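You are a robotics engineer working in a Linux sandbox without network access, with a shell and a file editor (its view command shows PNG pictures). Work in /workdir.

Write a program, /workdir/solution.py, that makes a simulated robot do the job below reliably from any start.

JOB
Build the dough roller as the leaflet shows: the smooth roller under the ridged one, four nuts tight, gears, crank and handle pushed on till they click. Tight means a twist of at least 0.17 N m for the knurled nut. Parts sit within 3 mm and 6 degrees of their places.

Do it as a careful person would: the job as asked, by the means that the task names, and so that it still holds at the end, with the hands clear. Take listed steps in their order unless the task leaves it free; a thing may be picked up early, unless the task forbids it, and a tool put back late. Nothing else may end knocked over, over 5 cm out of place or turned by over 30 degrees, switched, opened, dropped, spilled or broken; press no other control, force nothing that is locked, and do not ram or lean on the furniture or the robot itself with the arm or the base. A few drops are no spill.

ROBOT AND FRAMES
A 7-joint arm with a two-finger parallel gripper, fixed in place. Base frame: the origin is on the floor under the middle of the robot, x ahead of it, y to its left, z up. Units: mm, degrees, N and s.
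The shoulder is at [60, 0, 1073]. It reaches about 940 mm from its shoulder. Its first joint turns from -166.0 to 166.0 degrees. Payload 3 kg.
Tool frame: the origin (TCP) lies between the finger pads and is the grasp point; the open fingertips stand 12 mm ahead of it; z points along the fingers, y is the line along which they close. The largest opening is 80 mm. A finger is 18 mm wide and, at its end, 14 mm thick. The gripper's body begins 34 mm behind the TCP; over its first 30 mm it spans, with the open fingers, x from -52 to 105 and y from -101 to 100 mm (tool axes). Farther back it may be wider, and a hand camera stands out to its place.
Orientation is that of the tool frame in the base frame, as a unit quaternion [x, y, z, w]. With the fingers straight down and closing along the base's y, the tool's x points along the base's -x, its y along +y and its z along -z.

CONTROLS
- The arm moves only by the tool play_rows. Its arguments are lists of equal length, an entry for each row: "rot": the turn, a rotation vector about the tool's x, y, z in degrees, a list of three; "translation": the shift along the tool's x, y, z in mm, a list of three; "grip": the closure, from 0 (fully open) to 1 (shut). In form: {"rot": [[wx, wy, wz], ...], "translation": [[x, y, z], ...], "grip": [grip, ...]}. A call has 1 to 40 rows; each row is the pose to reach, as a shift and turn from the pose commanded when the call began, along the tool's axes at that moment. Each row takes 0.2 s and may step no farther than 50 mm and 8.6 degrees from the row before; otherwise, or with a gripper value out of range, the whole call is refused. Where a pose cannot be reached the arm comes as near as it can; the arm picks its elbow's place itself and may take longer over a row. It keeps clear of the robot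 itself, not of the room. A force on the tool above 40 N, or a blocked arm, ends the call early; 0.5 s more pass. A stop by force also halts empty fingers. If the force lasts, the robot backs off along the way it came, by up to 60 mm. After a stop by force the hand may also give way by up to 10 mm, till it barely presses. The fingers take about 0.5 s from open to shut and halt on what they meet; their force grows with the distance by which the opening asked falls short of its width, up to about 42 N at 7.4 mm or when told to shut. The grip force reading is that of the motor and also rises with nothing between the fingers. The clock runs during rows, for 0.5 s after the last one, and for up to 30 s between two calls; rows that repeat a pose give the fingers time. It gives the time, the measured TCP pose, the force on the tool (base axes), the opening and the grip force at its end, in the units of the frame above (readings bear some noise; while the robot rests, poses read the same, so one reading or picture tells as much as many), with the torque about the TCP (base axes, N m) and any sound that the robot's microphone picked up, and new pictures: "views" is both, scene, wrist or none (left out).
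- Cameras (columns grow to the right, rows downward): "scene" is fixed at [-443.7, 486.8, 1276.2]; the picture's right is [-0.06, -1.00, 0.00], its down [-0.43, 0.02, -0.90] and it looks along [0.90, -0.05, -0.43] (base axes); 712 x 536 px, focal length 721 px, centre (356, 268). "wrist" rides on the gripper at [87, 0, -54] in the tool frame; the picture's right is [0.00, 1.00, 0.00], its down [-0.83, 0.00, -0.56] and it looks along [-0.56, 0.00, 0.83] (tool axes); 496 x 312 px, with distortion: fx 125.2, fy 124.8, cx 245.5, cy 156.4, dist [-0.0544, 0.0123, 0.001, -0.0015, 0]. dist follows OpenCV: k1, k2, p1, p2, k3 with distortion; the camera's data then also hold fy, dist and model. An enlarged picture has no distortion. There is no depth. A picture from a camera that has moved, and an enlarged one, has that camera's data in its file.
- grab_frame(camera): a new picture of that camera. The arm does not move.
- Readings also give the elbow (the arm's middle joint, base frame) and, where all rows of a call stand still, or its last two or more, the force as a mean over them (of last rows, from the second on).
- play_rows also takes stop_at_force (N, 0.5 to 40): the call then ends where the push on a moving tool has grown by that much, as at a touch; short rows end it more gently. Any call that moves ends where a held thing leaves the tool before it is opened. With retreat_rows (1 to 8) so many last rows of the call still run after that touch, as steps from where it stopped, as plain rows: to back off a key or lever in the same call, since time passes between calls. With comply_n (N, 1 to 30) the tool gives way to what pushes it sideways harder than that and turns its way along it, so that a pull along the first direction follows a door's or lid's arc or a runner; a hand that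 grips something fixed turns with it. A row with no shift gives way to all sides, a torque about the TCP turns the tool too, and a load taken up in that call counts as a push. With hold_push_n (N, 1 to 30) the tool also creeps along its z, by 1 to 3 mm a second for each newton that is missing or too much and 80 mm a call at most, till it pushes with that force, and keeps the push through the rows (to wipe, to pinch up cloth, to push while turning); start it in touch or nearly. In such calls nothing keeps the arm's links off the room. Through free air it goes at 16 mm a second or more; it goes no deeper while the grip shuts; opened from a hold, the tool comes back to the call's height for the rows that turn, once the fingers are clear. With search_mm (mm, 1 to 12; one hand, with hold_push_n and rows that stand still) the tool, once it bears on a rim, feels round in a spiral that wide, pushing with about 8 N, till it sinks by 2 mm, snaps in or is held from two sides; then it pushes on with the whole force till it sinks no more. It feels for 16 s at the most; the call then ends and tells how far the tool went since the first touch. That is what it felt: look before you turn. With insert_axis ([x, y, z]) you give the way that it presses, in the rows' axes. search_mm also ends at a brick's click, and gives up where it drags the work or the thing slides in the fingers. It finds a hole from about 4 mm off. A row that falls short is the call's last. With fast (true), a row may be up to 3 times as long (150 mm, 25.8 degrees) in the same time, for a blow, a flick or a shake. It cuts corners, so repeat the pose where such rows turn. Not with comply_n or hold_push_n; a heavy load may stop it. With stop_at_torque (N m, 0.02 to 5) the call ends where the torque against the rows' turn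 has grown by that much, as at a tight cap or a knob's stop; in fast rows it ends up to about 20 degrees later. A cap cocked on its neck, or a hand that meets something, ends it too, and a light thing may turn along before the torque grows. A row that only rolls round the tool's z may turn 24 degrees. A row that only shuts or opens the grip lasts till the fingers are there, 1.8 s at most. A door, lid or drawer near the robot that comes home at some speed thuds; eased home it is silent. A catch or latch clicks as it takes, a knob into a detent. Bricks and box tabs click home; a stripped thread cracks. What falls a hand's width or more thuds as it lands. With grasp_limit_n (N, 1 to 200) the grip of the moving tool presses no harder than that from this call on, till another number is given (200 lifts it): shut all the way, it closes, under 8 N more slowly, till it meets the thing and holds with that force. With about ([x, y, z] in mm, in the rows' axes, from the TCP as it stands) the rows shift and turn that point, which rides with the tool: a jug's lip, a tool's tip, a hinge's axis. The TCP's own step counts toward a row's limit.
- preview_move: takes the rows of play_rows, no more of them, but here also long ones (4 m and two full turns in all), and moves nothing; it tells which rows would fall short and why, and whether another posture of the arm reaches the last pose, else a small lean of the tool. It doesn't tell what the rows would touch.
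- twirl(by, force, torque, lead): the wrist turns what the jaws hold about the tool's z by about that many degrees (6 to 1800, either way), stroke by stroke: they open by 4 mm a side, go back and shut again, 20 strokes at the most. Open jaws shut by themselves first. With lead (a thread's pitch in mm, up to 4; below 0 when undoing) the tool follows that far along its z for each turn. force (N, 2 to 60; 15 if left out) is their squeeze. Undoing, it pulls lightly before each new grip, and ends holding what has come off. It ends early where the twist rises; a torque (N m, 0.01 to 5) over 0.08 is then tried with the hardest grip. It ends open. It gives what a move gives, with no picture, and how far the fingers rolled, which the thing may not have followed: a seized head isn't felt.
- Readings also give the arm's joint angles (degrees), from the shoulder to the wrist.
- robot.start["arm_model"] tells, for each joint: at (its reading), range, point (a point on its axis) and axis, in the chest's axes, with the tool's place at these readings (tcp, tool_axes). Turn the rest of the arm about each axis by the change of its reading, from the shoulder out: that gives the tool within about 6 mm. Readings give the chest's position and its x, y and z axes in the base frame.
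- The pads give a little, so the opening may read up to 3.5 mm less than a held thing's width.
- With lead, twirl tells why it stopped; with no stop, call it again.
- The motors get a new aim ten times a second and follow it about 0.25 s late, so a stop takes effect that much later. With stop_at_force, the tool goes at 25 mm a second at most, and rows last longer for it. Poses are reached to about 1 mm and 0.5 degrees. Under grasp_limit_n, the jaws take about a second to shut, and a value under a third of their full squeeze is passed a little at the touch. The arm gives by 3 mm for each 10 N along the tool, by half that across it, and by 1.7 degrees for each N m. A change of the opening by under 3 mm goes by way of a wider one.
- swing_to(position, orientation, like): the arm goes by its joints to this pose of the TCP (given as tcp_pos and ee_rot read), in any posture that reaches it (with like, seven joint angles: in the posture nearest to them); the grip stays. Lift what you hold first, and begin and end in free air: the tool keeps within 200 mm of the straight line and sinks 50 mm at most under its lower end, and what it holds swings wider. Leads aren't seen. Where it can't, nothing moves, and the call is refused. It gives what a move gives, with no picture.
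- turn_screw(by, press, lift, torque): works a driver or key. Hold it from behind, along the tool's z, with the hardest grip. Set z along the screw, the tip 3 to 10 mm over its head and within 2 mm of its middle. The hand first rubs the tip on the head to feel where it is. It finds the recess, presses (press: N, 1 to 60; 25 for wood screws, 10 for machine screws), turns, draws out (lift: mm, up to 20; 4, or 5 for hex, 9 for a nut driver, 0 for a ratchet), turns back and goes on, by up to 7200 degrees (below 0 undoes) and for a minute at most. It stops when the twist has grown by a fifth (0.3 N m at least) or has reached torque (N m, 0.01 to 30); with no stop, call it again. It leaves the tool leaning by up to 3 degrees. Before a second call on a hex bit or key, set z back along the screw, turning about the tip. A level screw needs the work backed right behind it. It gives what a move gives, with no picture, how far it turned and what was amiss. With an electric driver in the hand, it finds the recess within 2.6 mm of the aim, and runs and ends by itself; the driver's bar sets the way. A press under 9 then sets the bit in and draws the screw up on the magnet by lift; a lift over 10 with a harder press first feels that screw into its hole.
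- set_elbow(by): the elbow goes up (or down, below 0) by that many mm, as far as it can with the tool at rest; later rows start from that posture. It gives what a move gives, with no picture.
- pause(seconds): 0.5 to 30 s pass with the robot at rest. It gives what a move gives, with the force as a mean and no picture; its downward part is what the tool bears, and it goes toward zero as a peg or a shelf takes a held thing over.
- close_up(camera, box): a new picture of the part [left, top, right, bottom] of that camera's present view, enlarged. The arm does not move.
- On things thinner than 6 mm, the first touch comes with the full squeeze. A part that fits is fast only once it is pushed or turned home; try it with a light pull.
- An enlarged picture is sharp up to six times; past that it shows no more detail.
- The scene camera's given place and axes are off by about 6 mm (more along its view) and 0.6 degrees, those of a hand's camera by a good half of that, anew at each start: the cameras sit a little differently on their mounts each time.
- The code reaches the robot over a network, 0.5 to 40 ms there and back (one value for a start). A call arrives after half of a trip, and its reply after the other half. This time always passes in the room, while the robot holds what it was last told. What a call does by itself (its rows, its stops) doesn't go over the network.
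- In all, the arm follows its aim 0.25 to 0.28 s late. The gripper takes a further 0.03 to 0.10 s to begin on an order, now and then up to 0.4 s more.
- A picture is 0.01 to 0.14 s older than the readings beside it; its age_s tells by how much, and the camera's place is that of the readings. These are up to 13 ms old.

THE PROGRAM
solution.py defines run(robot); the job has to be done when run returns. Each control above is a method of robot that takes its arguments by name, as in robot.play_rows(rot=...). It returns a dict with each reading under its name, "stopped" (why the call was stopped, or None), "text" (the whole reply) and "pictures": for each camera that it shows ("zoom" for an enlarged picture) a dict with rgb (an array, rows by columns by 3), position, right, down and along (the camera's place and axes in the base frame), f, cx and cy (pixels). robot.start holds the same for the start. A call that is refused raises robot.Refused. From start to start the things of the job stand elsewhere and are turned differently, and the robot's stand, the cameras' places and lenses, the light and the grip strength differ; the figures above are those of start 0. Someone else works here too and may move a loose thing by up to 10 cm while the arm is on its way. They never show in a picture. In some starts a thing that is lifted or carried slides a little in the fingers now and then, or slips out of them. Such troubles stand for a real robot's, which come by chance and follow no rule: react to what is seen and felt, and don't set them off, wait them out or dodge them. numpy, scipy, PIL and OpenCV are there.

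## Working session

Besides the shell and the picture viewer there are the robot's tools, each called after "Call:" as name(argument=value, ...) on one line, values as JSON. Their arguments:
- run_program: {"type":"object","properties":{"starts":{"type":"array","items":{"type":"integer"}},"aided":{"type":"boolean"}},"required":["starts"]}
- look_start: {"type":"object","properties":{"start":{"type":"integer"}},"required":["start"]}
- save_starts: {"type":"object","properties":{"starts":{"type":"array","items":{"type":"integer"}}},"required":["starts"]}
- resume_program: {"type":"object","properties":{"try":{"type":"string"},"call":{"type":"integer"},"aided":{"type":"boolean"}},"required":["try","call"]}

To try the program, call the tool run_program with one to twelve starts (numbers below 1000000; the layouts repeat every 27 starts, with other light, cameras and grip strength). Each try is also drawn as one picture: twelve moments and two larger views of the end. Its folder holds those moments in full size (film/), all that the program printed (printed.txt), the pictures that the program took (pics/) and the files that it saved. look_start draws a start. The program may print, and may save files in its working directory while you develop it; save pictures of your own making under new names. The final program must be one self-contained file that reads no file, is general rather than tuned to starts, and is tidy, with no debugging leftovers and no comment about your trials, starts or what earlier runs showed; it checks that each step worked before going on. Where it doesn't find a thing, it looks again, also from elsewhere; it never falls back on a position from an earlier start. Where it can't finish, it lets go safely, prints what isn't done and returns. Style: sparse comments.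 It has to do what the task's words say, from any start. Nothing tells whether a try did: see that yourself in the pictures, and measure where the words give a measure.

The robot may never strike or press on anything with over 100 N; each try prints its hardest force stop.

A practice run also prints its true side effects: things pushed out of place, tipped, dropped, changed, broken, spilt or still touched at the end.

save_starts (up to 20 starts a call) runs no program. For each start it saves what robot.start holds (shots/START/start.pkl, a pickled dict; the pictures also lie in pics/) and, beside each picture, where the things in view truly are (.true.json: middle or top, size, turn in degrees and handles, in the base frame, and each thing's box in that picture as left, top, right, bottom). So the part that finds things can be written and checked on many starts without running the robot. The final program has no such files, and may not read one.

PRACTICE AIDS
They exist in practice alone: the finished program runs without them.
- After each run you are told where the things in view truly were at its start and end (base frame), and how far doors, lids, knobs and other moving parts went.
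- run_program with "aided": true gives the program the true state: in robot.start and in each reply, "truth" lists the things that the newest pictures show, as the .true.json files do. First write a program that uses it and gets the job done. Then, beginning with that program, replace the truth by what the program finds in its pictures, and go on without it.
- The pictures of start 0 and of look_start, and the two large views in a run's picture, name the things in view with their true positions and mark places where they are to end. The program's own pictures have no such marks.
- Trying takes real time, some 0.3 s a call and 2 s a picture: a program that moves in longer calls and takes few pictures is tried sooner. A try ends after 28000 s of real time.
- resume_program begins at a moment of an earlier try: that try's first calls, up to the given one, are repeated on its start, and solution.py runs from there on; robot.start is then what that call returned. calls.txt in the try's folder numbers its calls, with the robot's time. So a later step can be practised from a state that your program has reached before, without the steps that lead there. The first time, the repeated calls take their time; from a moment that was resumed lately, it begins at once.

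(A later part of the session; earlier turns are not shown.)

```bash
cd /workdir/dev; cat src/i_plan.py
```

```text
# ---------------------------------------------------------------- planning grasps

STEEPEST = 62.0
LEAST_ROOM = 2.5


class Grasps:
    """Tool poses in a part's frame, with the width between the pads, the pinch's axis and a cost."""

    def __init__(self, poses, widths, costs):
        self.poses, self.widths, self.costs = np.array(poses), np.array(widths, float), np.array(costs, float)


def grasps_of(kind):
    if not hasattr(kind, 'grasps'):
        pad = np.array(list(itertools.product(np.linspace(-8, 8, 7), [0], np.linspace(-7, 11, 7))))
        rows, known = [], set()
        for closing, width, *grid in kind.pinches:
            poses = []
            for degrees, sign, p in itertools.product(np.arange(0, 360, kind.step), (1, -1), itertools.product(*grid)):
                ahead = turn(closing, degrees) @ across(closing)[0]
                G = pose(p, np.column_stack([np.cross(sign * closing, ahead), sign * closing, ahead]))
                keys = [row.tobytes() for row in np.round(kind.symmetry @ G, 2) + 0.0]
                if keys[0] not in known:
                    known.update(keys)
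                    poses.append(G)
            poses = np.array(poses)
            pads = [(pad + side * (width / 2 - 2.2) * Y) @ poses[:, :3, :3].transpose(0, 2, 1) + poses[:, None, :3, 3] for side in (-1, 1)]
            touch = np.minimum(*(kind.shape.holds(points).mean(1) for points in pads))
            touch /= touch.max()
            lo, hi = jaw_boxes(width, width)
            room = gaps(kind.shape.skin, poses, lo[:, 4:], hi[:, 4:])
            rows += [(G, width, 1.5 * (1 - t) ** 2 + 0.3 * (width > 70)) for G, t, r in zip(poses, touch, room) if t > 0.25 and r > 4]
        kind.grasps = Grasps(*zip(*rows))
    return kind.grasps


class Seat:
    """Where a part is to go: its poses, the way it comes from, and the distance at which it begins to enter.

    short: the distances before its place at which it may be let go. suits picks out the grasps that can do it.
    """

    def __init__(self, poses, way, mouth, short=(0,), suits=lambda G: True):
        self.poses, self.way, self.mouth, self.short, self.suits = poses, way, mouth, short, suits
        self.run = mouth + 18

    def on(self, T):
        return Seat([T @ P for P in self.poses], T[:3, :3] @ self.way, self.mouth, self.short, self.suits)


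class Choice:
    """A grasp G at the part's pose T, with the jaws' opening and the distance short of the place."""

    def __init__(self, cost, G, width, T, opening, short):
        self.cost, self.G, self.width, self.T, self.opening, self.short = cost, G, width, T, opening, short
        self.tool = T @ G

    def above(self, distance):
        return shifted(self.tool, distance * between_fingers(Z, self.tool))


class Plan:
    """A pick, and where the part then goes: to its seat, or down for a new grasp."""

    def __init__(self, cost, thing, pick, place, final):
        self.cost, self.thing, self.pick, self.place, self.final = cost, thing, pick, place, final


def between_fingers(way, tools):
    """The direction nearest to this way that runs along the pads."""
    closing = tools[..., :3, 1]
    return unit(way - (closing @ way)[..., None] * closing)


def cheapest(options):
    return min((o for o in options if o), key=lambda o: o.cost, default=None)


class Planner:
    def __init__(self, arm, world):
        self.arm, self.world = arm, world

    def choices(self, thing, seat, grasps, wanted, plays, leeway=0.0):
        """For each wanted grasp, its cheapest clear and reachable use at the seat."""
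        places = np.array([T @ S for T in seat.poses for S in thing.kind.symmetry])
        g, s = (a.ravel() for a in np.meshgrid(np.flatnonzero(wanted), np.arange(len(places))))
        tilt = np.degrees(np.arccos(np.clip(-(places[s, 2, :3] * grasps.poses[g, :3, 2]).sum(1), -1, 1)))
        g, s, tilt = (a[tilt < STEEPEST + 3 * leeway] for a in (g, s, tilt))
        if not len(g):
            return {}
        tools, widths, least = places[s] @ grasps.poses[g], grasps.widths[g], LEAST_ROOM - leeway
        lever = np.linalg.norm((places[s, :3, 3] - tools[:, :3, 3])[:, :2], axis=1)
        base = (tilt / 45) ** 2 + thing.kind.heavy * (lever / 30) ** 2
        base += 0.1 * (3 - (tools[:, :3, :3] * self.arm.T[:3, :3]).sum((1, 2)))
        for T in thing.failed:
            base += 3 * (np.linalg.norm(tools[:, :3, 3] - T[:3, 3], axis=1) < 20) * ((tools[:, :3, :3] * T[:3, :3]).sum((1, 2)) > 2.8)
        points, ways = self.world.points(thing), between_fingers(seat.way, tools)

        def room_along(i, wide, distances, rises=(0,)):
            room = np.full(len(i), 99.0)
            for distance, rise in itertools.product(distances, rises):
                j = np.flatnonzero(room > least)
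                if len(j):
                    poses = shifted(tools[i[j]], distance * ways[i[j]] + rise * Z)
                    room[j] = np.minimum(room[j], hand_room(points, poses, widths[i[j]], wide[j]))
            return room

        cost, opening, short = np.full(len(g), np.inf), np.zeros(len(g)), np.zeros(len(g))
        for gap, play in itertools.product(seat.short, plays):
            extra = gap / 6 + (plays[0] - play) / 12
            i = np.flatnonzero(base + extra < cost)
            wide = np.minimum(widths[i] + play, 80)
            room = room_along(i, wide, np.linspace(gap, max(gap, seat.run), int(max(0, seat.run - gap) / 25) + 2))
            trial = np.where(room > least, base[i] + extra + (np.maximum(8 - room, 0) / 4) ** 2, np.inf)
            better = trial < cost[i]
            cost[i[better]], opening[i[better]], short[i[better]] = trial[better], wide[better], gap
        i = np.flatnonzero(np.isfinite(cost))
        rises = np.arange(30, ROD_TOP + 30 - places[0, 2, 3] - seat.run * seat.way[2], 30)
        cost[i[room_along(i, opening[i], [seat.run], rises) <= least]] = np.inf
        for d in (0, 1):
            i = np.flatnonzero(np.isfinite(cost))
            if len(i):
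                _, slack, forearm = self.arm.kinematics.solve(shifted(tools[i], np.outer(np.maximum(short[i], d * seat.run), seat.way)))
                fine = (slack > 2 - leeway) & (arm_room(points, forearm) > -5 * leeway)
                cost[i] += np.where(fine, (np.maximum(16 - slack, 0) / 14) ** 2, np.inf)
        best = {}
        for i in np.argsort(cost):
            if np.isfinite(cost[i]) and g[i] not in best:
                best[g[i]] = Choice(cost[i], grasps.poses[g[i]], widths[i], places[s[i]], opening[i], short[i])
        return best

    def picks(self, thing, T, indices, leeway=0.0, skew=0):
        """With a skew, the hand comes turned by so many degrees, and the closing fingers turn the part."""
        grasps = grasps_of(thing.kind)
        wanted = np.isin(np.arange(len(grasps.poses)), list(indices))
        if not skew:
            return self.choices(thing, Seat([T], Z, 27), grasps, wanted, (15, 7), leeway)
        skin, turned = apply(T, thing.shape.skin), pose(T[:3, 3], turn(Z, skew) @ T[:3, :3])
        return {g: c for g, c in self.choices(thing, Seat([turned], Z, 27), grasps, wanted, (36, 24)).items()
                if hand_room(skin, np.array([c.tool, c.above(20)]), c.opening, c.opening).min() > 2}

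    def fits(self, thing, seat):
        grasps = grasps_of(thing.kind)
        return self.choices(thing, seat, grasps, [seat.suits(G) for G in grasps.poses], (6,))

    def as_held(self, thing, seat, G, width):
        return self.choices(thing, seat, Grasps([G], [width], [0]), [seat.suits(G)], (6,), 2.0).get(0)

    def direct(self, thing, fits, leeway=0.0):
        """The cheapest pick from which the part can go straight to its seat."""
        costs = grasps_of(thing.kind).costs
        return cheapest(Plan(pick.cost + fits[g].cost + costs[g], thing, pick, fits[g], True)
                        for g, pick in self.picks(thing, thing.T, fits, leeway).items())

    def free_spots(self, thing, away, count=3):
        spots = np.array([(x, y, 0.0) for x in range(-390, 400, 20) for y in range(-160, 200, 20)])
        points = self.world.points(None if away else thing)
        room = cKDTree(points[points[:, 2] > 2, :2]).query(spots[:, :2])[0] - thing.shape.radius
        room = np.minimum(room, 30 + np.minimum(spots[:, :2] - BOARD[0], BOARD[1] - spots[:, :2]).min(1) - thing.shape.radius)
        distance = np.linalg.norm((spots - self.arm.kinematics.shoulder)[:, :2], axis=1)
        merit = np.minimum(room, 70) - np.maximum(np.abs(distance - 560) - 80, 0) / 2 - np.linalg.norm(spots - thing.T[:3, 3], axis=1) / 30
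        chosen = []
        for i in np.argsort(-merit):
            if len(chosen) < count and room[i] > 4 and all(norm(spots[i] - p) > 70 for p in chosen):
                chosen.append(spots[i])
        return chosen

    def resting_places(self, thing, away=False, held=False):
        """Poses in which the part can be set down, grouped by the way up: in an empty cradle, and on each firm face."""
        kind = thing.kind
        cradles = [T for k, T in self.world.cradles if k is kind and
                   all(norm(t.T[:3, 3] - T[:3, 3]) > (30 if away or t is not thing else -1 if held else 5) for t in self.world.loose())]
        ups = kind.lies or [up for up, _, _ in kind.rests if steady(kind, align(up, Z)) or kind.cradle and not cradles]
        groups, spots = [cradles] if cradles else [], self.free_spots(thing, away)
        for R in (align(up, Z) for up in ups if spots):
            F = pose((0, 0, -(kind.shape.corners @ R[2]).min()), R)
            groups.append([pose(spot, turn(Z, yaw)) @ F for spot in spots for yaw in range(0, 360, 45)])
        return groups

    def staged(self, thing, fits=None, away=False, leeway=0.0, skew=0):
        """A pick and a place to set the part down, from which it is fewer regrasps from its seat."""
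        kind, grasps = thing.kind, grasps_of(thing.kind)
        groups, usable = self.resting_places(thing, away), []
        for group in groups:
            tools = (group[0] @ kind.symmetry)[:, None] @ grasps.poses
            fine = -tools[..., 2, 2] > np.cos(np.radians(STEEPEST))
            widths = np.broadcast_to(grasps.widths, fine.shape)[fine]
            fine[fine] = hand_room(np.zeros((0, 3)), tools[fine], widths, widths + 7) > LEAST_ROOM
            usable.append(fine.any(0))
        picks = self.picks(thing, thing.T, np.flatnonzero(np.any(usable, axis=0)), leeway, skew) if groups else {}
        onward = grasps.costs + [0 if fits is None else fits[g].cost if g in fits else np.inf for g in range(len(grasps.costs))]
        best = None
        for regrasps in range(1, 4):
            fresh = [i for i, u in enumerate(usable) if np.isfinite(onward[u]).any()]
            for i in fresh:
                first = sorted((g for g in picks if usable[i][g]), key=lambda g: picks[g].cost + grasps.costs[g])[:40]
                then = [g for g in np.argsort(onward) if usable[i][g] and np.isfinite(onward[g])][:30]
                for T in groups[i] if first else ():
                    plan = cheapest(Plan(picks[g].cost + down.cost + grasps.costs[g] + 2 * regrasps, thing, picks[g], down, False)
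                                    for g, down in self.picks(thing, T, first).items())
                    if plan and (not best or plan.cost < best.cost):
                        plan.cost += min((up.cost + onward[g] for g, up in self.picks(thing, T, then).items()), default=np.inf)
                        best = cheapest([best, plan]) if np.isfinite(plan.cost) else best
            if best or not fresh:
                break
            onward = np.where(np.any([usable[i] for i in fresh], axis=0), np.minimum(onward, grasps.costs + 2), onward)
        return best

    def making_room(self, thing, fits):
        """Sets aside a neighbour that keeps the fingers from this part."""
        near = [t for t in self.world.loose() if t is not thing and norm(t.middle - thing.middle) < 230]
        for other in sorted(near, key=lambda t: cKDTree(t.corners).query(apply(thing.T, thing.shape.skin))[0].min()):
            self.world.things.remove(other)
            helps = self.direct(thing, fits) or self.staged(thing, fits)
            self.world.things.append(other)
            plan = helps and self.staged(other, away=True)
            if plan:
                return plan

    def plan(self, things, fits):
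        return (cheapest(self.direct(t, fits) for t in things) or cheapest(self.staged(t, fits) for t in things)
                or cheapest(self.making_room(t, fits) for t in things)
                or cheapest(self.direct(t, fits, 2.0) or self.staged(t, fits, leeway=2.0) for t in things)
                or cheapest(self.staged(t, fits, skew=skew) for t in things if t.kind.axis is None for skew in either(10, 18)))

    def renewed(self, plan):
        """The same plan for the part's newly measured pose, if it still holds."""
        thing, old = plan.thing, plan.pick
        pick = self.choices(thing, Seat([thing.T], Z, 27), Grasps([old.G], [old.width], [0]), [True], (15, 7)).get(0)
        if pick and pick.cost < old.cost + 1 and norm(rotvec(inv(pick.tool) @ old.tool)) < 20:
            return Plan(plan.cost, thing, pick, plan.place, plan.final)

    def hemmed_in(self, steps):
        """The loose parts that the growing roller would put out of the fingers' reach."""
        world, later = self.world, World()
        later.base, later.things, later.cradles = world.base, world.built(), world.cradles
        planner = Planner(self.arm, later)
        for i, (kind, step) in enumerate(steps):
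            seat = step.on(later.built(CRANK)[0].T if kind is HANDLE else world.base)
            for thing in world.loose(kind) if i and all(k is not kind for k, _ in steps[i + 1:]) else ():
                if not thing.free and norm((thing.middle - world.base[:3, 3])[:2]) < 260:
                    fits = planner.fits(thing, seat)
                    plan = planner.direct(thing, fits)
                    thing.free = bool(plan) and plan.pick.cost < 4
                    if not thing.free:
                        yield thing, fits
            later.things.append(Thing(kind, seat.poses[0], built=True))

    def down_as_held(self, thing, G, width):
        return cheapest(self.as_held(thing, Seat(group, Z, 27), G, width) for group in self.resting_places(thing, held=True))

    def down_anyhow(self, thing, G, width):
        """A free spot where the part is let go as it hangs under an upright hand."""
        for spot in self.free_spots(thing, False):
            T = pose(spot, tool_axes(heading(spot - self.arm.kinematics.shoulder))) @ inv(G)
            lowest = min(apply(T, thing.shape.corners)[:, 2].min(), -14.0)
            return Choice(0.0, G, width, shifted(T, -lowest * Z), min(width + 15, 80), 0)
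        raise Trouble('there is no place to set the %s down' % thing.kind.name)


def steady(kind, R):
    """Whether the part stands firm when turned so."""
    corners = kind.shape.corners @ R.T
    foot = corners[corners[:, 2] < corners[:, 2].min() + 0.5, :2].astype(np.float32)
    return len(foot) > 2 and cv2.pointPolygonTest(cv2.convexHull(foot), tuple((R @ kind.shape.middle)[:2]), True) > 7


def leaflet():
    """The steps in order, with their seats on the base; the handle's seat is on the crank."""
    def on_rods(x, height, top):
        mouth = ROD_TOP - top + height
        return Seat([pose((x, 0, top - height / 2))], Z, mouth, sorted({0, *range(10, int(mouth - height - 15), 10)}))

    def axial(G):
        return abs(G[2, 2]) > 0.997 and norm(G[:2, 3]) < 1.6 and -10.5 < G[2, 3] * G[2, 2] < -5.5

    steps = [(RAMP, Seat([pose((0, RAMP_Y, PLATE + 25))], Z, PEG_TOP - PLATE)), (FEED, Seat([pose((0, FEED_Y, PLATE + 38))], Z, PEG_TOP - PLATE))]
    steps += [(TALL, on_rods(x, 55, LOWER)) for x in (-ROD_X, ROD_X)]
    steps += [(SMOOTH, Seat([pose((0, 0, LOWER))], Z, 40, range(24, 40, 2)))]
    steps += [(MIDDLE, on_rods(x, 42, UPPER)) for x in (-ROD_X, ROD_X)]
    steps += [(RIDGED, Seat([pose((0, 0, UPPER))], Z, 10))]
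    steps += [(CAP, on_rods(x, 24, CAP_TOP)) for x in (-ROD_X, ROD_X)]
    steps += [(GUARD, Seat([pose((0, 0, CAP_TOP))], Z, ROD_TOP - CAP_TOP))]
    steps += [(NUT, Seat([pose((a * ROD_X, b * ROD_Y, GUARD_TOP + 7))], Z, ROD_TOP - GUARD_TOP, suits=axial)) for a, b in SIGNS]
    steps += [(GEAR, Seat([pose((COLLAR + 6, 0, z))], X, mouth)) for z, mouth in ((LOWER, 31.5), (UPPER, 13.5))]
    steps += [(CRANK, Seat([pose((COLLAR + 12, 0, LOWER)) @ S for S in spins(X, 15)], X, 19.5, suits=lambda G: abs(G[1, 1]) > 0.9))]
    return steps + [(HANDLE, Seat([pose((17 + 22.5, -THROW, 0))], X, 28))]
```

```bash
cd /workdir/dev; cat src/j_job.py
```

```text
# ---------------------------------------------------------------- looking, carrying and picking

STATIONS = [(390, 90), (130, 90), (-130, 90), (-390, 90)]
MORE_STATIONS = [(-400, 0), (-250, 180), (250, 0), (400, 180)]
OVER_LOOSE = 88.0


def grid(xs, ys):
    spots = np.array([(x, y, 0.0) for x in np.arange(*xs, 7) for y in np.arange(*ys, 7)])
    return spots[~EASEL.holds(spots + Z, -5)]


def centred(G):
    """The pads centre a nut that is held along its axis."""
    axis = np.sign(G[2, 2]) * Z
    if angle(G[:3, 2], axis) < 4 and norm(G[:2, 3]) < 3.5:
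        return pose(G[2, 3] * Z, align(G[:3, 2], axis) @ G[:3, :3])
    return G


def alike(A, B):
    return norm(A[:3, 3] - B[:3, 3]) < 3 and norm(rotvec(inv(A) @ B)) < 3


class Handler:
    """Finds, picks up, carries and sets down parts. G is the tool's pose in the frame of the held part."""

    def __init__(self, robot):
        self.arm, self.world = Arm(robot), World()
        self.planner = Planner(self.arm, self.world)
        self.held, self.G, self.span = None, None, 0.0
        self.last_seen = {}

    def take_stock(self, wanted=KINDS, thorough=False):
        spots, views = grid((TABLE_TOP[0, 0], TABLE_TOP[1, 0]), (TABLE_TOP[0, 1], 270)), []
        for stations in (STATIONS, MORE_STATIONS):
            self.go(self.arm.over(self.arm.T, 300))
            views += survey(self.arm, stations)
            keep('survey', dict(views=views, frame=inv(self.arm.to_frame)))  # dev
            update(self.world, views, spots, thorough=thorough)
            if not any(self.world.missing(kind) for kind in wanted):
                return
        if not thorough:
            update(self.world, views, spots, thorough=True)

    def vantages(self, place):
        """Takes the hand over a place, facing three ways in turn."""
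        self.arm.aim_opening(80)
        outward = heading(place - self.arm.kinematics.shoulder)
        for spin in (outward, outward + 90, outward - 90):
            self.go(self.arm.within_reach(pose(place * [1, 0.7, 0] + turn(Z, spin) @ [-50, 0, 260], tool_axes(spin))))
            yield turn(Z, spin)

    def look_round(self, place, kind=None):
        """Looks over the things near a place, from further sides while one of this kind is missing."""
        place = np.array([*place[:2], 0.0])
        spots, views = grid(place[0] + np.array([-170, 170]), place[1] + np.array([-170, 170])), []
        heights = (0, -10) + (PLATE, 92, GUARD_TOP) * (norm(place - self.world.base[:3, 3]) < 200)
        for R in self.vantages(place):
            views += [self.arm.picture([place + R @ [ahead + 110 * a, 170 * b, 20] for a, b in SIGNS]) for ahead in (-70, 70)]
            keep('round%d' % _state['calls'], dict(views=views, place=place))  # dev
            update(self.world, views, spots, heights, True)
            if not kind or not self.world.missing(kind):
                return

    def examine(self, thing):
        """Finds from three sides how a part lies, tilted or not; false if it is not there."""
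        world, kind, place, views, close = self.world, thing.kind, thing.middle, [], []
        for R in self.vantages(place):
            views.append(self.arm.picture([place + R @ [100 * a, 160 * b, 0] for a, b in SIGNS]))
            close.append(self.photograph(around(kind.shape, thing.T, 30), thing))
        keep('exam%d' % _state['calls'], dict(views=views, close=close, T=thing.T, kind=kind.name, bodies=[(name_of(s), T) for s, T in world.bodies(thing)]))  # dev
        world.things.remove(thing)
        tilts = [(up, (kind.paint.mean(0) - kind.shape.corners).dot(up).max(), 360) for up in sphere(60)]
        spots, heights = grid(*place[:2, None] + [-42, 43]), {-10, 0, round(thing.corners[:, 2].min(), -1)}
        fits = [f for rests in (kind.rests, tilts) for f in locate(views, kind, spots, rests, heights, world, close)[:1]]
        fit = max(fits, key=lambda f: f.share + 0.06 * (f is fits[0]), default=None)
        note('examined', kind.name, [f.share for f in fits], fit and fit.T[:3, 3] - thing.T[:3, 3], fit and fit.T[2, :3])  # dev
        if not fit or fit.share < kind.sharp - 0.15:
            world.phantoms.append(thing)
            return False
        show(close[0], kind.shape, fit.T)  # dev
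        world.things.append(thing)
        world.place(thing, fit.T, fit.surety)
        thing.examined = True
        return True

    def find(self, kind):
        """Looks for a lost part: round the place where it last was, then everywhere."""
        world, place, known = self.world, self.last_seen.pop(kind, None), self.world.loose(kind)
        for near in [True, True] * (place is not None) + [False, False] * (not known):
            if near:
                self.look_round(place, kind)
            else:
                self.take_stock([kind], True)
            if any([self.examine(t) for t in world.loose(kind) if t not in known]):
                return
        world.phantoms = []
        if not world.loose(kind):
            raise Trouble('the %s was not found' % kind.name)

    def lose(self, thing, place, why):
        self.world.things.remove(thing)
        self.last_seen[thing.kind] = place
        raise Trouble('the %s %s' % (thing.kind.name, why))

    def photograph(self, points, *subjects):
        """A picture round these points, which knows what may hide the subjects."""
        view = self.arm.picture(points)
        view.blockers += [(shape, T, -0.5) for shape, T in self.world.bodies(self.held, *subjects)]
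        if self.held and self.held not in subjects:
            view.blockers.append((self.held.shape, self.arm.T @ inv(self.G), 1.0))
        return view

    def measure(self, thing):
        view = self.photograph(around(thing.shape, thing.T, 15), thing)
        fit = refine([view], thing.kind, thing.T, (4, 3, 2, 1.5, 1, 0.7), 25)
        fit.paint = colour_score([view], thing.kind.colour, apply(fit.T, thing.kind.paint)[None])[0]
        note('look', thing.kind.name, fit.share, fit.paint, 'moved', fit.T[:3, 3] - thing.T[:3, 3], rotvec(fit.T @ inv(thing.T)))  # dev
        show(view, thing.shape, fit.T)  # dev
        return view, fit

    def look_at(self, thing):
        view, fit = self.measure(thing)
        if fit.share < (0.45 if thing.examined else thing.kind.sharp) or fit.paint < 0.5 and fit.share < 0.8:
            self.lose(thing, thing.middle, 'is not where it was')
        self.world.place(thing, *right_way_round([view], thing.kind, fit.T, thing.surety))
        self.world.note_cradle(thing)

    def slipped(self):
        return self.arm.width < self.span - 4

    def check_hold(self):
        if self.held and self.slipped():
            thing, self.held = self.held, None
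            self.arm.grip(min(self.span + 6, 80))
            self.lose(thing, self.arm.T[:3, 3], 'slipped out')

    def measure_hold(self):
        """Measures how the held part lies in the fingers; false if the picture does not tell."""
        self.check_hold()
        thing, arm = self.held, self.arm
        T = arm.T @ inv(self.G)
        view = self.photograph(around(thing.shape, T, 12), thing)
        fit = fit_pose([view], thing.shape, T, (2, 0.7, 2, 1, 3, 1), arm.T, reaches=(3, 2, 1.5, 1, 0.7, 0.5), tries=12, good=0.8)
        if fit.share < thing.kind.sharp:
            wide = fit_pose([view], thing.shape, T, (6, 1, 6, 3, 12, 3), arm.T, reaches=(5, 3, 2, 1.5, 1, 0.7, 0.5), tries=30, good=0.8)
            fit = wide if wide.share > fit.share + 0.1 else fit
        note('hold', thing.kind.name, fit.share, fit.x, fit.sigma)  # dev
        show(view, thing.shape, fit.T)  # dev
        if fit.share > 0.4 and thing.kind is HANDLE:
            fit.T, thing.surety = right_way_round([view], HANDLE, fit.T, thing.surety)
        if fit.share > 0.4:
            self.G = centred(inv(fit.T) @ arm.T) if thing.kind is NUT else inv(fit.T) @ arm.T
        return fit.share > 0.4

    def go(self, T):
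        """Takes the hand to T by the lowest clear way."""
        arm = self.arm
        points = self.world.points(self.held)
        far = norm((T[:3, 3] - arm.T[:3, 3])[:2]) > 60

        def room(poses):
            poses = np.array(poses)
            lo, hi = jaw_boxes(0, max(arm.width, 80 * (1 - arm.closure)))
            least = hand_room(points, poses, 0, max(arm.width, 80 * (1 - arm.closure)))
            lowest = box_corners(poses, lo.repeat(len(poses), 0), hi.repeat(len(poses), 0))[..., 2].min(1)
            if self.held:
                carried = poses @ inv(self.G)
                lowest = np.minimum(lowest, (self.held.shape.corners @ carried[:, 2, :3].T).min(0) + carried[:, 2, 3])
                least = np.minimum(least, load_room(points, carried, self.held.shape))
            return np.minimum(least, lowest + 22 - OVER_LOOSE * far)

        need = 22.0 if far else min(22.0, *(room([arm.T, T]) - 1))
        for height in np.arange(min(arm.T[2, 3], T[2, 3]), 440, 20):
            rows = [raised(arm.T, height)] + arm.arc(raised(arm.T, height), raised(T, height))
            rows += [between(A, B, 2)[0] for A, B in zip(rows, rows[1:])]
            if room(rows).min() >= need and arm_room(points, arm.kinematics.solve(rows)[2]).min() > 0:
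                break
        arrived = arm.travel(T, height)
        note('go', T[:3, 3], 'height', height, 'off', arm.off(T), np.round(arm.q), arm.stopped)  # dev
        self.check_hold()
        if not arrived:
            raise Trouble('the arm did not get where it should')

    def pick(self, thing, choice):
        arm = self.arm
        arm.aim_opening(choice.opening)
        thing.untouched = thing.examined = False
        above = choice.above(45)
        if arm.off(above)[0] > 35 or arm.off(above)[1] > 6:
            self.go(above)
        free = arm.play(line(arm.T, above, 5) + line(above, choice.above(30), 8))
        free = free and arm.move(choice.tool, 5, stop_at_force=7)
        if free and arm.off(choice.tool)[0] > 1.3:
            arm.move(choice.tool)
        note('at grasp', arm.T[:3, 3] - choice.tool[:3, 3], arm.force, arm.stopped)  # dev
        if arm.off(choice.tool)[0] < 3:
            G = inv(choice.T) @ arm.T
            arm.grip(0)
            note('gripped', arm.width, choice.width, arm.force)  # dev
            if abs(arm.width - choice.width + 0.7) < 3.5:
                self.held, self.span, self.G = thing, arm.width, G @ pose((0, (inv(G) @ choice.G)[1, 3], 0))
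                on_base = norm((thing.middle - self.world.base[:3, 3])[:2]) < 110
                arm.shift(max(45, (ROD_TOP + 15 - thing.corners[:, 2].min()) * on_base) * Z, 10)
                return self.check_hold()
            arm.grip(choice.opening)
        thing.failed.append(choice.tool)
        arm.shift(50 * between_fingers(Z, arm.T), 10)
        self.look_round(thing.middle)
        raise Trouble('the fingers did not get hold of the ' + thing.kind.name)

    def set_down(self, choice=None):
        """Lowers the held part till it rests, and lets go; the place is chosen anew if the hold does not suit it."""
        arm, thing, planner = self.arm, self.held, self.planner
        for _ in range(3):
            if not choice or not alike(choice.G, self.G):
                choice = (choice and planner.as_held(thing, Seat([choice.T], Z, 27), self.G, self.span)
                          or planner.down_as_held(thing, self.G, self.span) or planner.down_anyhow(thing, self.G, self.span))
            self.go(shifted(choice.T @ self.G, 45 * Z))
            self.measure_hold()
            if alike(choice.G, self.G):
                break
        goal = choice.T @ self.G
        arm.play(line(arm.T, shifted(goal, 35 * Z), 5) + line(shifted(goal, 35 * Z), shifted(goal, -5 * Z), 5), stop_at_force=6)
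        self.check_hold()
        note('set down', thing.kind.name, arm.T[:3, 3] - goal[:3, 3], arm.force, desc(choice))  # dev
        if arm.T[2, 3] > goal[2, 3] + 6:
            self.world.unknown.append(pose((*choice.T[:2, 3], 0)))
            arm.shift(50 * Z, 10)
            raise Trouble('something lies where the %s was to be set down' % thing.kind.name)
        thing.put(choice.T)
        thing.failed, self.held = [], None
        arm.grip(choice.opening)
        arm.shift(60 * Z, 12)

    def stroke(self, thing, spot, way):
        """Presses the shut fingertips on this spot of a part and draws them along; false if they do not get onto it."""
        arm, points = self.arm, self.world.points(thing)
        outward = unit(np.cross(spot - arm.kinematics.shoulder, Z))
        for lean, spin in itertools.product((0 * Z, 20 * unit(np.cross(Z, way)), 25 * outward, 40 * outward), (90, -90, 0, 180)):
            R = tool_axes(heading(way) + spin, lean)
            tips = np.array([(9 * a, 14 * b, 12) for a, b in SIGNS]) @ R.T
            tool = pose(spot - tips[tips[:, 2] < tips[:, 2].min() + 1].mean(0), R)
            path = np.array([tool, shifted(tool, way), shifted(tool, 40 * Z)])
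            _, slack, forearm = arm.kinematics.solve(path)
            if hand_room(points, path, 0, 0).min() > 1.5 and slack.min() > 2 and arm_room(points, forearm).min() > 0:
                note('  stroke', thing.kind.name, spot, way, lean, spin)  # dev
                arm.aim_opening(0)
                self.go(shifted(tool, 25 * Z))
                met = not arm.play(line(arm.T, shifted(tool, 6 * Z), 5) + line(shifted(tool, 6 * Z), shifted(tool, -4 * Z), 1), stop_at_force=3)
                note('  on it', arm.T[:3, 3] - tool[:3, 3], arm.force, tail(arm))  # dev
                if met:
                    arm.shift(way, 2, stop_at_force=18, hold_push_n=7, insert_axis=(-Z @ R).tolist())
                    note('  stroked', arm.T[:3, 3] - tool[:3, 3], arm.force, tail(arm))  # dev
                arm.shift(60 * Z, 15)
                arm.grip(45)
                return met
        return False

    def pull_clear(self, thing):
        """Draws a part toward the open and into reach; one on the table only along the board's edge."""
        skin, others = apply(thing.T, thing.shape.skin), cKDTree(self.world.points(thing))
        beside = off_board(thing.middle)

        def merit(d):
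            edge = 30 - 5 * abs(off_board(thing.middle + d) - beside) if beside > 0 else 15 - off_board(skin + d).max()
            far = max(norm((thing.middle + d - self.arm.kinematics.shoulder)[:2]) - 740, 0)
            return min(others.query(skin + d)[0].min(), edge, 45) - far

        way = max((50 * turn(Z, a) @ X for a in range(0, 360, 30)), key=lambda d: merit(d / 4) + merit(d / 2) + merit(d))
        if not self.stroke(thing, skin[skin[:, 2] > skin[:, 2].max() - 1.5].mean(0), way):
            self.lose(thing, thing.middle, 'cannot be grasped as it lies')
        thing.put(shifted(thing.T, 0.6 * way))
        thing.untouched = False

    def approach(self, plan):
        self.arm.aim_opening(plan.pick.opening)
        self.go(plan.pick.above(65))
        self.look_at(plan.thing)

    def carry_out(self, plan):
        self.pick(plan.thing, plan.pick)
        self.measure_hold()
        if not plan.final:
            self.set_down(plan.place)

    def clear_site(self, steps):
        for thing, fits in self.planner.hemmed_in(steps):
            plan = self.planner.staged(thing, fits, away=True)
            note('hemmed', thing.kind.name, thing.T[:3, 3], bool(plan))  # dev
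            if plan:
                thing.free = True
                self.approach(plan)
                plan = self.planner.renewed(plan) or self.planner.staged(thing, fits, away=True)
            if plan:
                self.carry_out(plan)

    def fetch(self, kind, seat):
        """Ends with a part of this kind in hand, held so that it can go to the seat."""
        planner, fits, seen = self.planner, None, None
        for _ in range(14):
            if not self.world.loose(kind) or kind in self.last_seen:
                self.find(kind)
            things = self.world.loose(kind)
            fits = fits or planner.fits(things[0], seat)
            plan = seen and (seen.thing.kind is kind and planner.direct(seen.thing, fits) or planner.renewed(seen)) or planner.plan(things, fits)
            if not plan:
                if things[0].examined:
                    self.pull_clear(things[0])
                if not self.examine(things[0]):
                    self.last_seen[kind] = things[0].middle
                seen = None
                continue
            note('plan', plan.thing.kind.name, plan.final, plan.pick.width, plan.pick.G[:3, 3], desc(plan.pick), desc(plan.place))  # dev
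            if not seen or seen.thing is not plan.thing or self.arm.off(plan.pick.above(65))[0] > 40:
                self.approach(plan)
                seen = plan
                continue
            self.carry_out(plan)
            if plan.final:
                return
            seen = None
        raise Trouble('no grasp of the %s suits its place' % kind.name)
```

```bash
cd /workdir/dev; cat src/k_build.py; cat x_run.py; cat t26.py; cat t24.py
```

```text
# ---------------------------------------------------------------- putting together

TIGHT, PITCH, THREAD, NUT_HOLD = 0.17, 1.0, 5.3, 8.5
PATIENCE = 1000.0
AXLES = np.array([-ROD_X * X, ROD_X * X])


def roller_lies(T):
    """The smooth roller in its notches, with axles beside them, or with an end of the drum on a block."""
    beside = [(0, 0, 0), (0, -6.5, 5), (0, 6.5, 5)]
    ends = AXLES + [*itertools.product(beside, beside), ((3, 0, 0), (3, 0, 19)), ((-3, 0, 19), (-3, 0, 7))]
    return [T @ pose((a + b) / 2, align(X, b - a)) for a, b in ends]


class Builder(Handler):
    def measure_base(self, place):
        """The shift of the work near place, as seen from here; None if it is not where it was thought to be."""
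        world = self.world
        view = self.photograph([place + [90 * a, 70 * b, -30] for a, b in SIGNS] + [place + 30 * Z], BASE, *world.fixed())
        fit = fit_pose([view], world.work(), world.base, (1, 1, 0.4, 0.02, 0.02, 0.4), pose(place), reaches=(2, 1.5, 1, 0.7))
        note('base now', fit.share, fit.count, fit.x[[0, 1, 2, 5]], fit.sigma[[0, 1, 2, 5]])  # dev
        show(view, world.work(), fit.T)  # dev
        if fit.count < 50:
            return np.eye(4)
        if fit.share > 0.55 and norm(fit.x[:2]) < 2.2 and abs(fit.x[5]) < 1.0:
            return fit.T @ inv(world.base)

    def relocate_base(self):
        """Measures the base anew from two sides, looking past whatever is held."""
        world, work = self.world, self.world.work()

        def pictures(margin):
            T = look_pose(apply(world.base, (0, 0, 60)), tool_axes(90, 10 * X), 300)
            for side in sorted((-240, 240), key=lambda x: abs(T[0, 3] + x - self.arm.T[0, 3])):
                self.go(self.arm.within_reach(shifted(T, side * X)))
                yield self.photograph(around(work, world.base, margin), BASE, *world.fixed())

        def best(views, starts, tries):
            return max((fit_pose(views, work, T, (6, 6, 0.2, 0.02, 0.02, 3), reaches=(6, 4, 3, 2, 1.5, 1, 0.7), tries=tries, good=0.7)
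                        for T in starts), key=lambda f: f.share * min(f.count, 300))

        views = list(pictures(20))
        fit = best(views, [world.base], 12)
        if fit.share < 0.6:
            views = list(pictures(120))
            kind = Kind('base', 1, work, 'green', ((-95, -70, PLATE), (-62, -45, PLATE)), [(Z, PLATE, 360)], [])
            x, y = apply(world.base, kind.paint.mean(0))[:2]
            found = search(views, kind, grid((x - 160, x + 160), (y - 160, y + 160)), kind.rests, [0])
            fit = best(views, [world.base] + [pose((*T[:2, 3], 0), turn(Z, heading(T[:3, 0]))) for T in found], 0)
        note('relocate', fit.share, fit.count, fit.T[:3, 3], heading(fit.T[:3, 0]))  # dev
        show(views[-1], work, fit.T)  # dev
        if fit.share < 0.5:
            raise Trouble('the base is not where it was')
        world.move_base(pose((*fit.T[:2, 3], 0), turn(Z, heading(fit.T[:3, 0]))))

    def look_from_side(self):
        self.go(self.arm.within_reach(look_pose(apply(self.world.base, (115, 0, LOWER)), tool_axes(180), 190)))

    def measure_crank(self, anywhere):
        """Follows the crank, which turns freely on its axle, and tells how it has moved."""
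        crank, handles = self.world.built(CRANK)[0], self.world.built(HANDLE)
        view = self.photograph(around(crank.shape, crank.T, 55 if anywhere else 12), crank, *handles)
        work = joined([(t.shape, inv(crank.T) @ t.T) for t in [crank] + handles])
        starts = [crank.T @ S for S in (spins(X, 6) if anywhere else [np.eye(4)])]
        fits = [fit_pose([view], work, T, (1.5, 0.6, 0.6, 3, 0.3, 0.3), T, reaches=(3, 2, 1.5, 1, 0.7)) for T in starts]
        fit = max(fits, key=lambda f: f.share * f.count ** 0.5)
        note('crank now', fit.share, fit.count, fit.x, fit.T[:3, 3], np.degrees(np.arctan2(fit.T[2, 1], fit.T[1, 1])))  # dev
        show(view, work, fit.T)  # dev
        D = fit.T @ inv(crank.T) if fit.share > 0.55 and fit.count > 25 else np.eye(4)
        for thing in [crank] + handles:
            thing.put(D @ thing.T)
        return D

    def seat_of(self, kind, seat):
        return seat.on(self.world.built(CRANK)[0].T if kind is HANDLE else self.world.base)

    def left(self, goal, way):
        return (self.arm.T[:3, 3] - goal[:3, 3]) @ way

    def astray(self, goal, way):
        return norm(np.cross(self.arm.T[:3, 3] - goal[:3, 3], way))

    def wiggle(self, way, degrees):
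        """Rocks the held part about its way while it bears on what stops it."""
        arm = self.arm
        centre = (arm.T @ inv(self.G))[:3, 3]
        rows = [pose(centre - 2 * way, turn(way, degrees * k)) @ pose(-centre) @ arm.T for k in np.sin(np.arange(17) * np.pi / 8)]
        arm.play(rows)

    def line_up(self, seat, goal):
        for d in (seat.mouth + 10, seat.mouth + 3):
            self.arm.move(shifted(goal, d * seat.way), 4, stop_at_force=6)
        note('  before', self.arm.T[:3, 3] - goal[:3, 3], self.arm.off(goal)[1], self.arm.stopped)  # dev
        self.check_hold()

    def advance(self, seat, goal, short, near):
        """Brings the held part along the seat's way till it is within near of its stop; false if it will not go."""
        arm, way, kind = self.arm, seat.way, self.held.kind
        end, remedies = short or -3, 0
        arm.move(shifted(goal, max(end, seat.mouth - 20) * way), 4, stop_at_force=6)
        for _ in range(10):
            note('  at', arm.T[:3, 3] - goal[:3, 3], arm.off(goal)[1], arm.force, tail(arm))  # dev
            before = self.left(goal, way)
            if arm.clicked() or self.slipped() and before < seat.mouth - 4 and way[2] > 0.5:
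                return True
            self.check_hold()
            if self.astray(goal, way) > 4 or before < short - 7:
                return False
            if before < short + near:
                return True
            arm.shift((end - before) * way, 5, stop_at_force=12, comply_n=2)
            if before - self.left(goal, way) < 1.5 and self.left(goal, way) > short + near and not arm.clicked():
                remedies += 1
                note('  remedy', remedies, arm.T[:3, 3] - goal[:3, 3], arm.force)  # dev
                if remedies > 3:
                    break
                if remedies == 2:
                    self.wiggle(way, 9 if kind is GEAR else 0.8)
                else:
                    arm.push(-way, 8, search_mm=2.5)
        return self.left(goal, way) < short + 2.5

    def lower(self, seat, goal, short):
        """Lowers the held part; one that has to fall the last bit is first aimed well."""
        if not self.advance(seat, goal, short, 1.3 if self.held.kind is GUARD else 2.5):
            return False
        for _ in range(6 if self.held.kind is SMOOTH else 0):
            if self.astray(goal, Z) > 0.7:
                self.arm.move(shifted(goal, (short - 2) * Z), stop_at_force=6)
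                note('  aim', self.arm.T[:3, 3] - goal[:3, 3], self.arm.force)  # dev
        self.check_hold()
        return True

    def start_nut(self, goal):
        """Sets the held nut on its thread; false if it stays on the rod's end or slides past."""
        arm = self.arm
        arm.move(shifted(goal, 1.5 * Z), 1.3, stop_at_force=4)
        note('  nut at', arm.T[:3, 3] - goal[:3, 3], arm.force, self.G[:3, 3], tail(arm))  # dev
        for _ in range(2):
            self.check_hold()
            if self.left(goal, Z) > THREAD + 2:
                arm.push(-Z, 5, search_mm=2.5)
                note('  nut searched', arm.T[:3, 3] - goal[:3, 3], arm.force, tail(arm))  # dev
        self.check_hold()
        return abs(self.left(goal, Z) - THREAD) < 2 and self.astray(goal, Z) < 4

    def nut_rise(self, nut):
        """How far the nut stands above its place."""
        view = self.photograph(around(nut.shape, shifted(nut.T, 4 * Z), 18), nut)
        fit = max((fit_pose([view], nut.shape, shifted(nut.T, rise * Z), (1, 1, 2, 1, 1, 1), reaches=(3, 2, 1.5, 1, 0.7))
                   for rise in range(0, 14, 3)), key=lambda f: f.share)
        note('  nut seen', fit.share, fit.T[:3, 3], fit.T[:3, 3] - self.arm.T[:3, 3])  # dev
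        show(view, nut.shape, fit.T)  # dev
        if fit.share < 0.45:
            self.arm.grip(34)
            self.arm.shift(50 * Z, 15)
            self.lose(nut, nut.middle, 'did not stay on its rod')
        return max(fit.T[2, 3] - nut.T[2, 3] + 0.7, 0.0)

    def cinch(self):
        """Turns the nut with the hardest grip till the pads ride up its ribs; false if it does not bear the twist."""
        arm, twists, widths, tight = self.arm, [], [], False
        arm.roll(min(-60 - arm.q[6], 0))
        arm.grip(0)
        arm.roll(48, 3)
        while not tight and len(widths) < 36:
            arm.roll(3)
            twists.append(arm.twist(4))
            widths.append(arm.width)
            tight = arm.width > min(widths) + 0.6 and np.convolve(twists[-5:], (0.5, 0.5)).max() > TIGHT + 0.02
        note('  cinch', tight, arm.q[6], np.array(twists), np.array(widths))  # dev
        arm.grip(34)
        return tight

    def tighten(self, nut):
        """Turns the nut down its thread till it bears on the guard; one that only spins is lifted off again."""
        arm = self.arm
        if norm(arm.T[:3, 3] - nut.middle) > 25:
            arm.aim_opening(34)
            self.go(pose(nut.middle + 45 * Z, tool_axes(heading(nut.middle - arm.kinematics.shoulder))))
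            arm.move(pose(nut.middle + (self.nut_rise(nut) + NUT_HOLD) * Z, arm.T[:3, :3]), 4, stop_at_force=6)
        for calls in range(5):
            arm.take(arm.robot.twirl(by=1800, lead=PITCH, torque=TIGHT))
            note('  twirl', arm.T[:3, 3] - nut.middle, arm.force, arm.width, arm.q[6], tail(arm))  # dev
            arm.aim_opening(34)
            twisted, rise = 'torque asked' in arm.text, self.nut_rise(nut)
            arm.shift((nut.middle[2] + rise + NUT_HOLD - arm.T[2, 3]) * Z, stop_at_force=6)
            nut.tight = rise < 2.5 and (twisted or calls > 2) and self.cinch()
            if nut.tight:
                probe(self, nut)  # dev
                return arm.shift(50 * Z, 15)
        arm.grip(0)
        G, span = centred(inv(shifted(nut.T, rise * Z)) @ arm.T), arm.width
        if arm.shift(25 * Z, 2, stop_at_force=8):
            nut.built, self.held, self.G, self.span = False, nut, G, span
        else:
            arm.grip(34)
        arm.shift(40 * Z, 15)
        raise Trouble('a nut did not get tight')

    def click_on(self, seat, goal):
        arm, way = self.arm, seat.way
        entered = self.advance(seat, goal, 0, 4)
        for force in (8, 12, 16):
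            if entered and not arm.clicked():
                arm.shift(-(self.left(goal, way) + 8) * way, 1.5, stop_at_force=max(force - arm.force @ way, 3))
                note('  push', force, arm.T[:3, 3] - goal[:3, 3], arm.force, arm.width, tail(arm))  # dev
        return arm.clicked()

    def install(self, kind, step):
        """Takes the held part to its seat and puts it in."""
        arm, thing, failures, relocated = self.arm, self.held, 0, False
        for _ in range(7):
            if kind is HANDLE:
                self.look_from_side()
                self.measure_crank(True)
            seat = self.seat_of(kind, step)
            choice = self.planner.as_held(thing, seat, self.G, self.span)
            if not choice or failures == 3:
                break
            note('fit', desc(choice))  # dev
            self.go(shifted(choice.tool, seat.run * seat.way))
            self.measure_hold()
            D = self.measure_crank(False) if kind is HANDLE else self.measure_base(choice.T[:3, 3])
            if D is None and not relocated:
                self.relocate_base()
                relocated = True
                continue
            T = choice.T if D is None else D @ choice.T
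            goal = T @ self.G
            if not alike(goal, choice.tool):
                continue
            self.line_up(seat, goal)
            arm.heard = ''
            if kind is NUT:
                done = self.start_nut(goal)
            elif seat.way[2] < 0.5:
                done = self.click_on(seat, goal)
            else:
                goal = spoil(kind, goal)  # dev
                done = self.lower(seat, goal, choice.short)
            if done:
                thing.put(min(self.seat_of(kind, step).poses, key=lambda P: norm(P - T)))
                thing.built, self.held = True, None
                if kind is not NUT:
                    arm.grip(choice.opening)
                    note('released', arm.width, arm.force, tail(arm))  # dev
                    arm.shift(max(50, seat.run - self.left(goal, seat.way)) * seat.way, 15)
                return
            slid = kind is NUT and self.left(goal, Z) < THREAD - 2
            arm.shift((seat.run - self.left(goal, seat.way)) * seat.way, 5, comply_n=2)
            self.check_hold()
            failures += 1
            if slid and failures > 1:
                # A nut that slides past the thread is taken to be upside down.
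                self.G, thing.surety = kind.twin @ self.G, SURE
                break
            if failures == 2:
                self.relocate_base()
                relocated = True
        self.set_down()
        raise Trouble('the %s did not go into its place' % kind.name)

    def roll_home(self, roller, T, home):
        """Rolls the smooth roller from T toward its notches; false if it lies in them."""
        offsets = apply(inv(home) @ T, AXLES) - AXLES
        end = np.argmax(np.abs(offsets[:, 1]) + offsets[:, 2])
        _, y, z = offsets[end]
        if abs(y) < 3.5 and z < 9:
            return False
        outward = np.sign(y) * Y if abs(y) > 3.5 else unit(AXLES[end])
        way = -18 * home[:3, :3] @ outward
        self.stroke(roller, apply(T, 0.55 * AXLES[end]) + 20 * Z - way / 2, way)
        return True

    def look_onto(self, thing, seat):
        if seat.way[2] < 0.5:
            self.look_from_side()
        else:
            self.go(self.arm.within_reach(look_pose(thing.middle, tool_axes(180 if thing.kind is SMOOTH else 90), 200)))

    def inspect(self, thing, step):
        """Checks in a picture that the part stayed in its place."""
        kind = thing.kind
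        seat = self.seat_of(kind, step)
        if seat.way[2] < 0.5 or norm(self.arm.T[:3, 3] - thing.middle) > 170:
            self.look_onto(thing, seat)
        if self.measure_base(thing.middle) is None:
            self.relocate_base()
            self.look_onto(thing, seat)
        if kind in (CRANK, HANDLE):
            self.measure_crank(True)
        view = self.photograph(around(thing.shape, thing.T, 20), thing)
        fit = fit_pose([view], thing.shape, thing.T, (2, 2, 2, 2, 2, 2), tries=20, good=0.75)
        if kind is SMOOTH:
            lies = [fit_pose([view], thing.shape, T, (2, 1, 1, 1, 0.5, 0.5), reaches=(3, 2, 1.5, 1, 0.7)) for T in roller_lies(thing.T)]
            fit = max([fit] + lies, key=lambda f: f.share)
        if fit.share < 0.6:
            others = [fit_pose([view], thing.shape, shifted(thing.T, d * seat.way), (2, 2, 2, 2, 2, 2)) for d in np.arange(4, seat.run, 4)]
            fit = max([fit] + [f for f in others if f.share > 0.75 and f.count > 40], key=lambda f: f.share)
        paint = colour_score([view], kind.colour, apply(fit.T, kind.paint)[None])[0]
        note('placed', kind.name, fit.share, fit.count, paint, fit.T[:3, 3] - thing.T[:3, 3], fit.x[3:], fit.T[:3, 3])  # dev
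        show(view, thing.shape, fit.T)  # dev
        if fit.share < 0.35 and paint < 0.4 and fit.count > 25:
            self.lose(thing, thing.middle, 'did not stay in its place')
        if kind is SMOOTH and fit.share > 0.6 and self.roll_home(thing, fit.T, self.seat_of(kind, step).poses[0]):
            raise Trouble('the smooth roller does not lie in its notches')
        if fit.share > 0.75 and (norm(fit.T[:3, 3] - thing.T[:3, 3]) > 5 or norm(fit.x[3:]) > 6):
            thing.built = False
            thing.put(fit.T)
            raise Trouble('the %s does not sit in its place' % kind.name)
        if fit.share > 0.55 and kind in (SMOOTH, RIDGED, GEAR):
            thing.put(shifted(thing.T, np.clip((fit.T[:3, 3] - thing.T[:3, 3]) @ thing.T[:3, 0], -2, 2) * thing.T[:3, 0]))

    def occupant(self, kind, step):
        place = self.seat_of(kind, step).poses[0][:3, 3]
        return next((t for t in self.world.built(kind) if norm(t.T[:3, 3] - place) < 15), None)

    def complete(self, steps):
        """Does what is left of the first of these steps."""
        kind, step = steps[0]
        if self.held and self.held.kind is not kind:
            self.set_down()
        if not self.occupant(kind, step):
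            if not self.held:
                self.clear_site(steps)
                self.fetch(kind, self.seat_of(kind, step))
            self.install(kind, step)
        thing = self.occupant(kind, step)
        if kind is NUT and not thing.tight:
            self.tighten(thing)
        self.inspect(thing, step)

    def persist(self, action, *arguments, attempts=8):
        began = self.arm.time
        for left in reversed(range(attempts)):
            try:
                return action(*arguments)
            except (Trouble, self.arm.robot.Refused) as trouble:
                note('TROUBLE', trouble)  # dev
                if not left or self.arm.time > began + PATIENCE:
                    raise

    def withdraw(self):
        if self.held:
            self.set_down()
        self.go(self.arm.over(self.arm.T, 320))


def run(robot):
    builder, steps = Builder(robot), leaflet()
    steps = dev_steps(steps)  # dev
    try:
        builder.persist(calibrate, builder.arm, attempts=3)
        builder.persist(builder.take_stock, attempts=2)
        while steps:
            note('STEP', steps[0][0].name)  # dev
            builder.persist(builder.complete, steps)
            steps.pop(0)
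    except (Trouble, robot.Refused) as trouble:
        print('Stopped: %s. Not done: %s.' % (trouble, ', '.join(kind.name for kind, _ in steps)))
    try:
        builder.persist(builder.withdraw, attempts=3)
    except (Trouble, robot.Refused) as trouble:
        print('The hand could not be withdrawn: %s.' % trouble)
CONFIG = {4: dict(probe=[1, 0, 0, 1]), 12: dict(probe=[0, 1, 0, 0]), 7: dict(probe=[0, 0, 1, 0]), 10: dict(probe=[1]), 11: dict(probe=[0, 1, 1]),
          15: dict(probe=[0, 0, 0, 1]), 17: dict(exam=0, probe=[1]), 18: dict(exam=1, probe=[1])}


def configure(start):
    DEV.update(CONFIG.get(start, {}))
    stock = Handler.take_stock

    def take_stock(self, *a):
        stock(self, *a)
        if 'exam' in DEV:
            for t in self.world.loose()[DEV.pop('exam')::2]:
                self.examine(t)
                t.examined = False
    Handler.take_stock = take_stock
from vv import *
import re
def ratio(view,T):
    eye=apply(inv(T),view.eye); side=np.sign(eye[0]); facing=side*unit(eye-22.5*side*X)[0]
    rings=np.array([[[(side*x,r*np.cos(a),r*np.sin(a)) for a in np.arange(12)*np.pi/6] for r in (1.5,6.0)] for x in np.arange(19,26.5,1)])
    uv,seen=in_view(view,apply(T,rings))
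    b=np.sort(view.sample(view.smooth,view.pixels(apply(view.to_camera@T,rings))).sum(-1),-1)
    return side,facing,(b[:,0,8]/b[:,1,2]).min(),True
for d in sorted(glob.glob('/workdir/runs/01[4568]_start*')):
    run=os.path.basename(d); out=[]
    for l in open(d+'/log.txt'):
        m=re.match(r'\[(\d+) \d+ \d+\] (look|hold|placed) crank handle',l)
        if m and len(out)<9:
            try: v,T=vload(run,int(m.group(1)))
            except Exception as e: continue
            s,f,r,ok=ratio(v,T); out.append('%s%s f%.1f %.2f%s|'%(m.group(2)[0],'+' if s>0 else '-',f,r,'' if ok else '?'))
    if out: print('  ',run[1:3]+':'+run[9:],' '.join(out))
from tw import *
import lib
def desc(c):
    t=c.tool
    return 'c%.1f tilt%.0f lean(%+.1f %+.1f) spin%.0f z%.0f op%.0f sh%.0f |'%(c.cost,angle(t[:3,2],-Z),t[0,2],t[1,2],spin_of(t),t[2,3],c.opening,c.short)
arm,w,P=setup('016_start12',0)
th=w.loose(RAMP)[0]; print(th.T[:3,3],heading(th.T[:3,0]),th.T[2,:3])
k,s=leaflet()[0]
t=time.time(); fits=P.fits(th,s.on(w.base)); plan=P.plan([th],fits); print('t %.0f'%(time.time()-t), plan and (plan.final,plan.pick.G[:3,3],heading(plan.pick.T[:3,0]),desc(plan.pick),desc(plan.place),plan.place.T[:3,3]))
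if plan: print('renewed',bool(P.renewed(plan)))
arm,w,P=setup('016_start4',14)
for th in w.loose(NUT): print(th.T[:3,3],norm((th.T[:3,3]-arm.kinematics.shoulder)[:2]))
k,s=leaflet()[14]
for th in w.loose(NUT)[:3]: w.things.remove(th)
w.loose(NUT)[0].put(pose((453,66,-5)))
for th in w.loose(NUT):
    t=time.time(); fits=P.fits(th,s.on(w.base)); plan=P.plan([th],fits); print(th.T[:3,3],'t %.0f'%(time.time()-t), plan and (plan.final,plan.pick.G[:3,3],desc(plan.pick),desc(plan.place)))
    if not plan:
        h=Handler.__new__(Handler); h.arm,h.world,h.planner=arm,w,P; h.held=None; h.last_seen={}
        class Stop(Exception): pass
        def go(T): print('go',T[:3,3]); raise Stop
        h.go=go
        for _ in range(3):
            ways=[]
            st=h.stroke
            def stroke(thing,spot,way):
                ways.append(way)
                try: return st(thing,spot,way)
                except Stop: return True
            h.stroke=stroke
            try: h.pull_clear(th)
            except Trouble as e: print(e); break
            del h.stroke
            plan=P.plan([th],fits); print(' now',th.T[:3,3],ways,bool(plan))
            if plan: break
```

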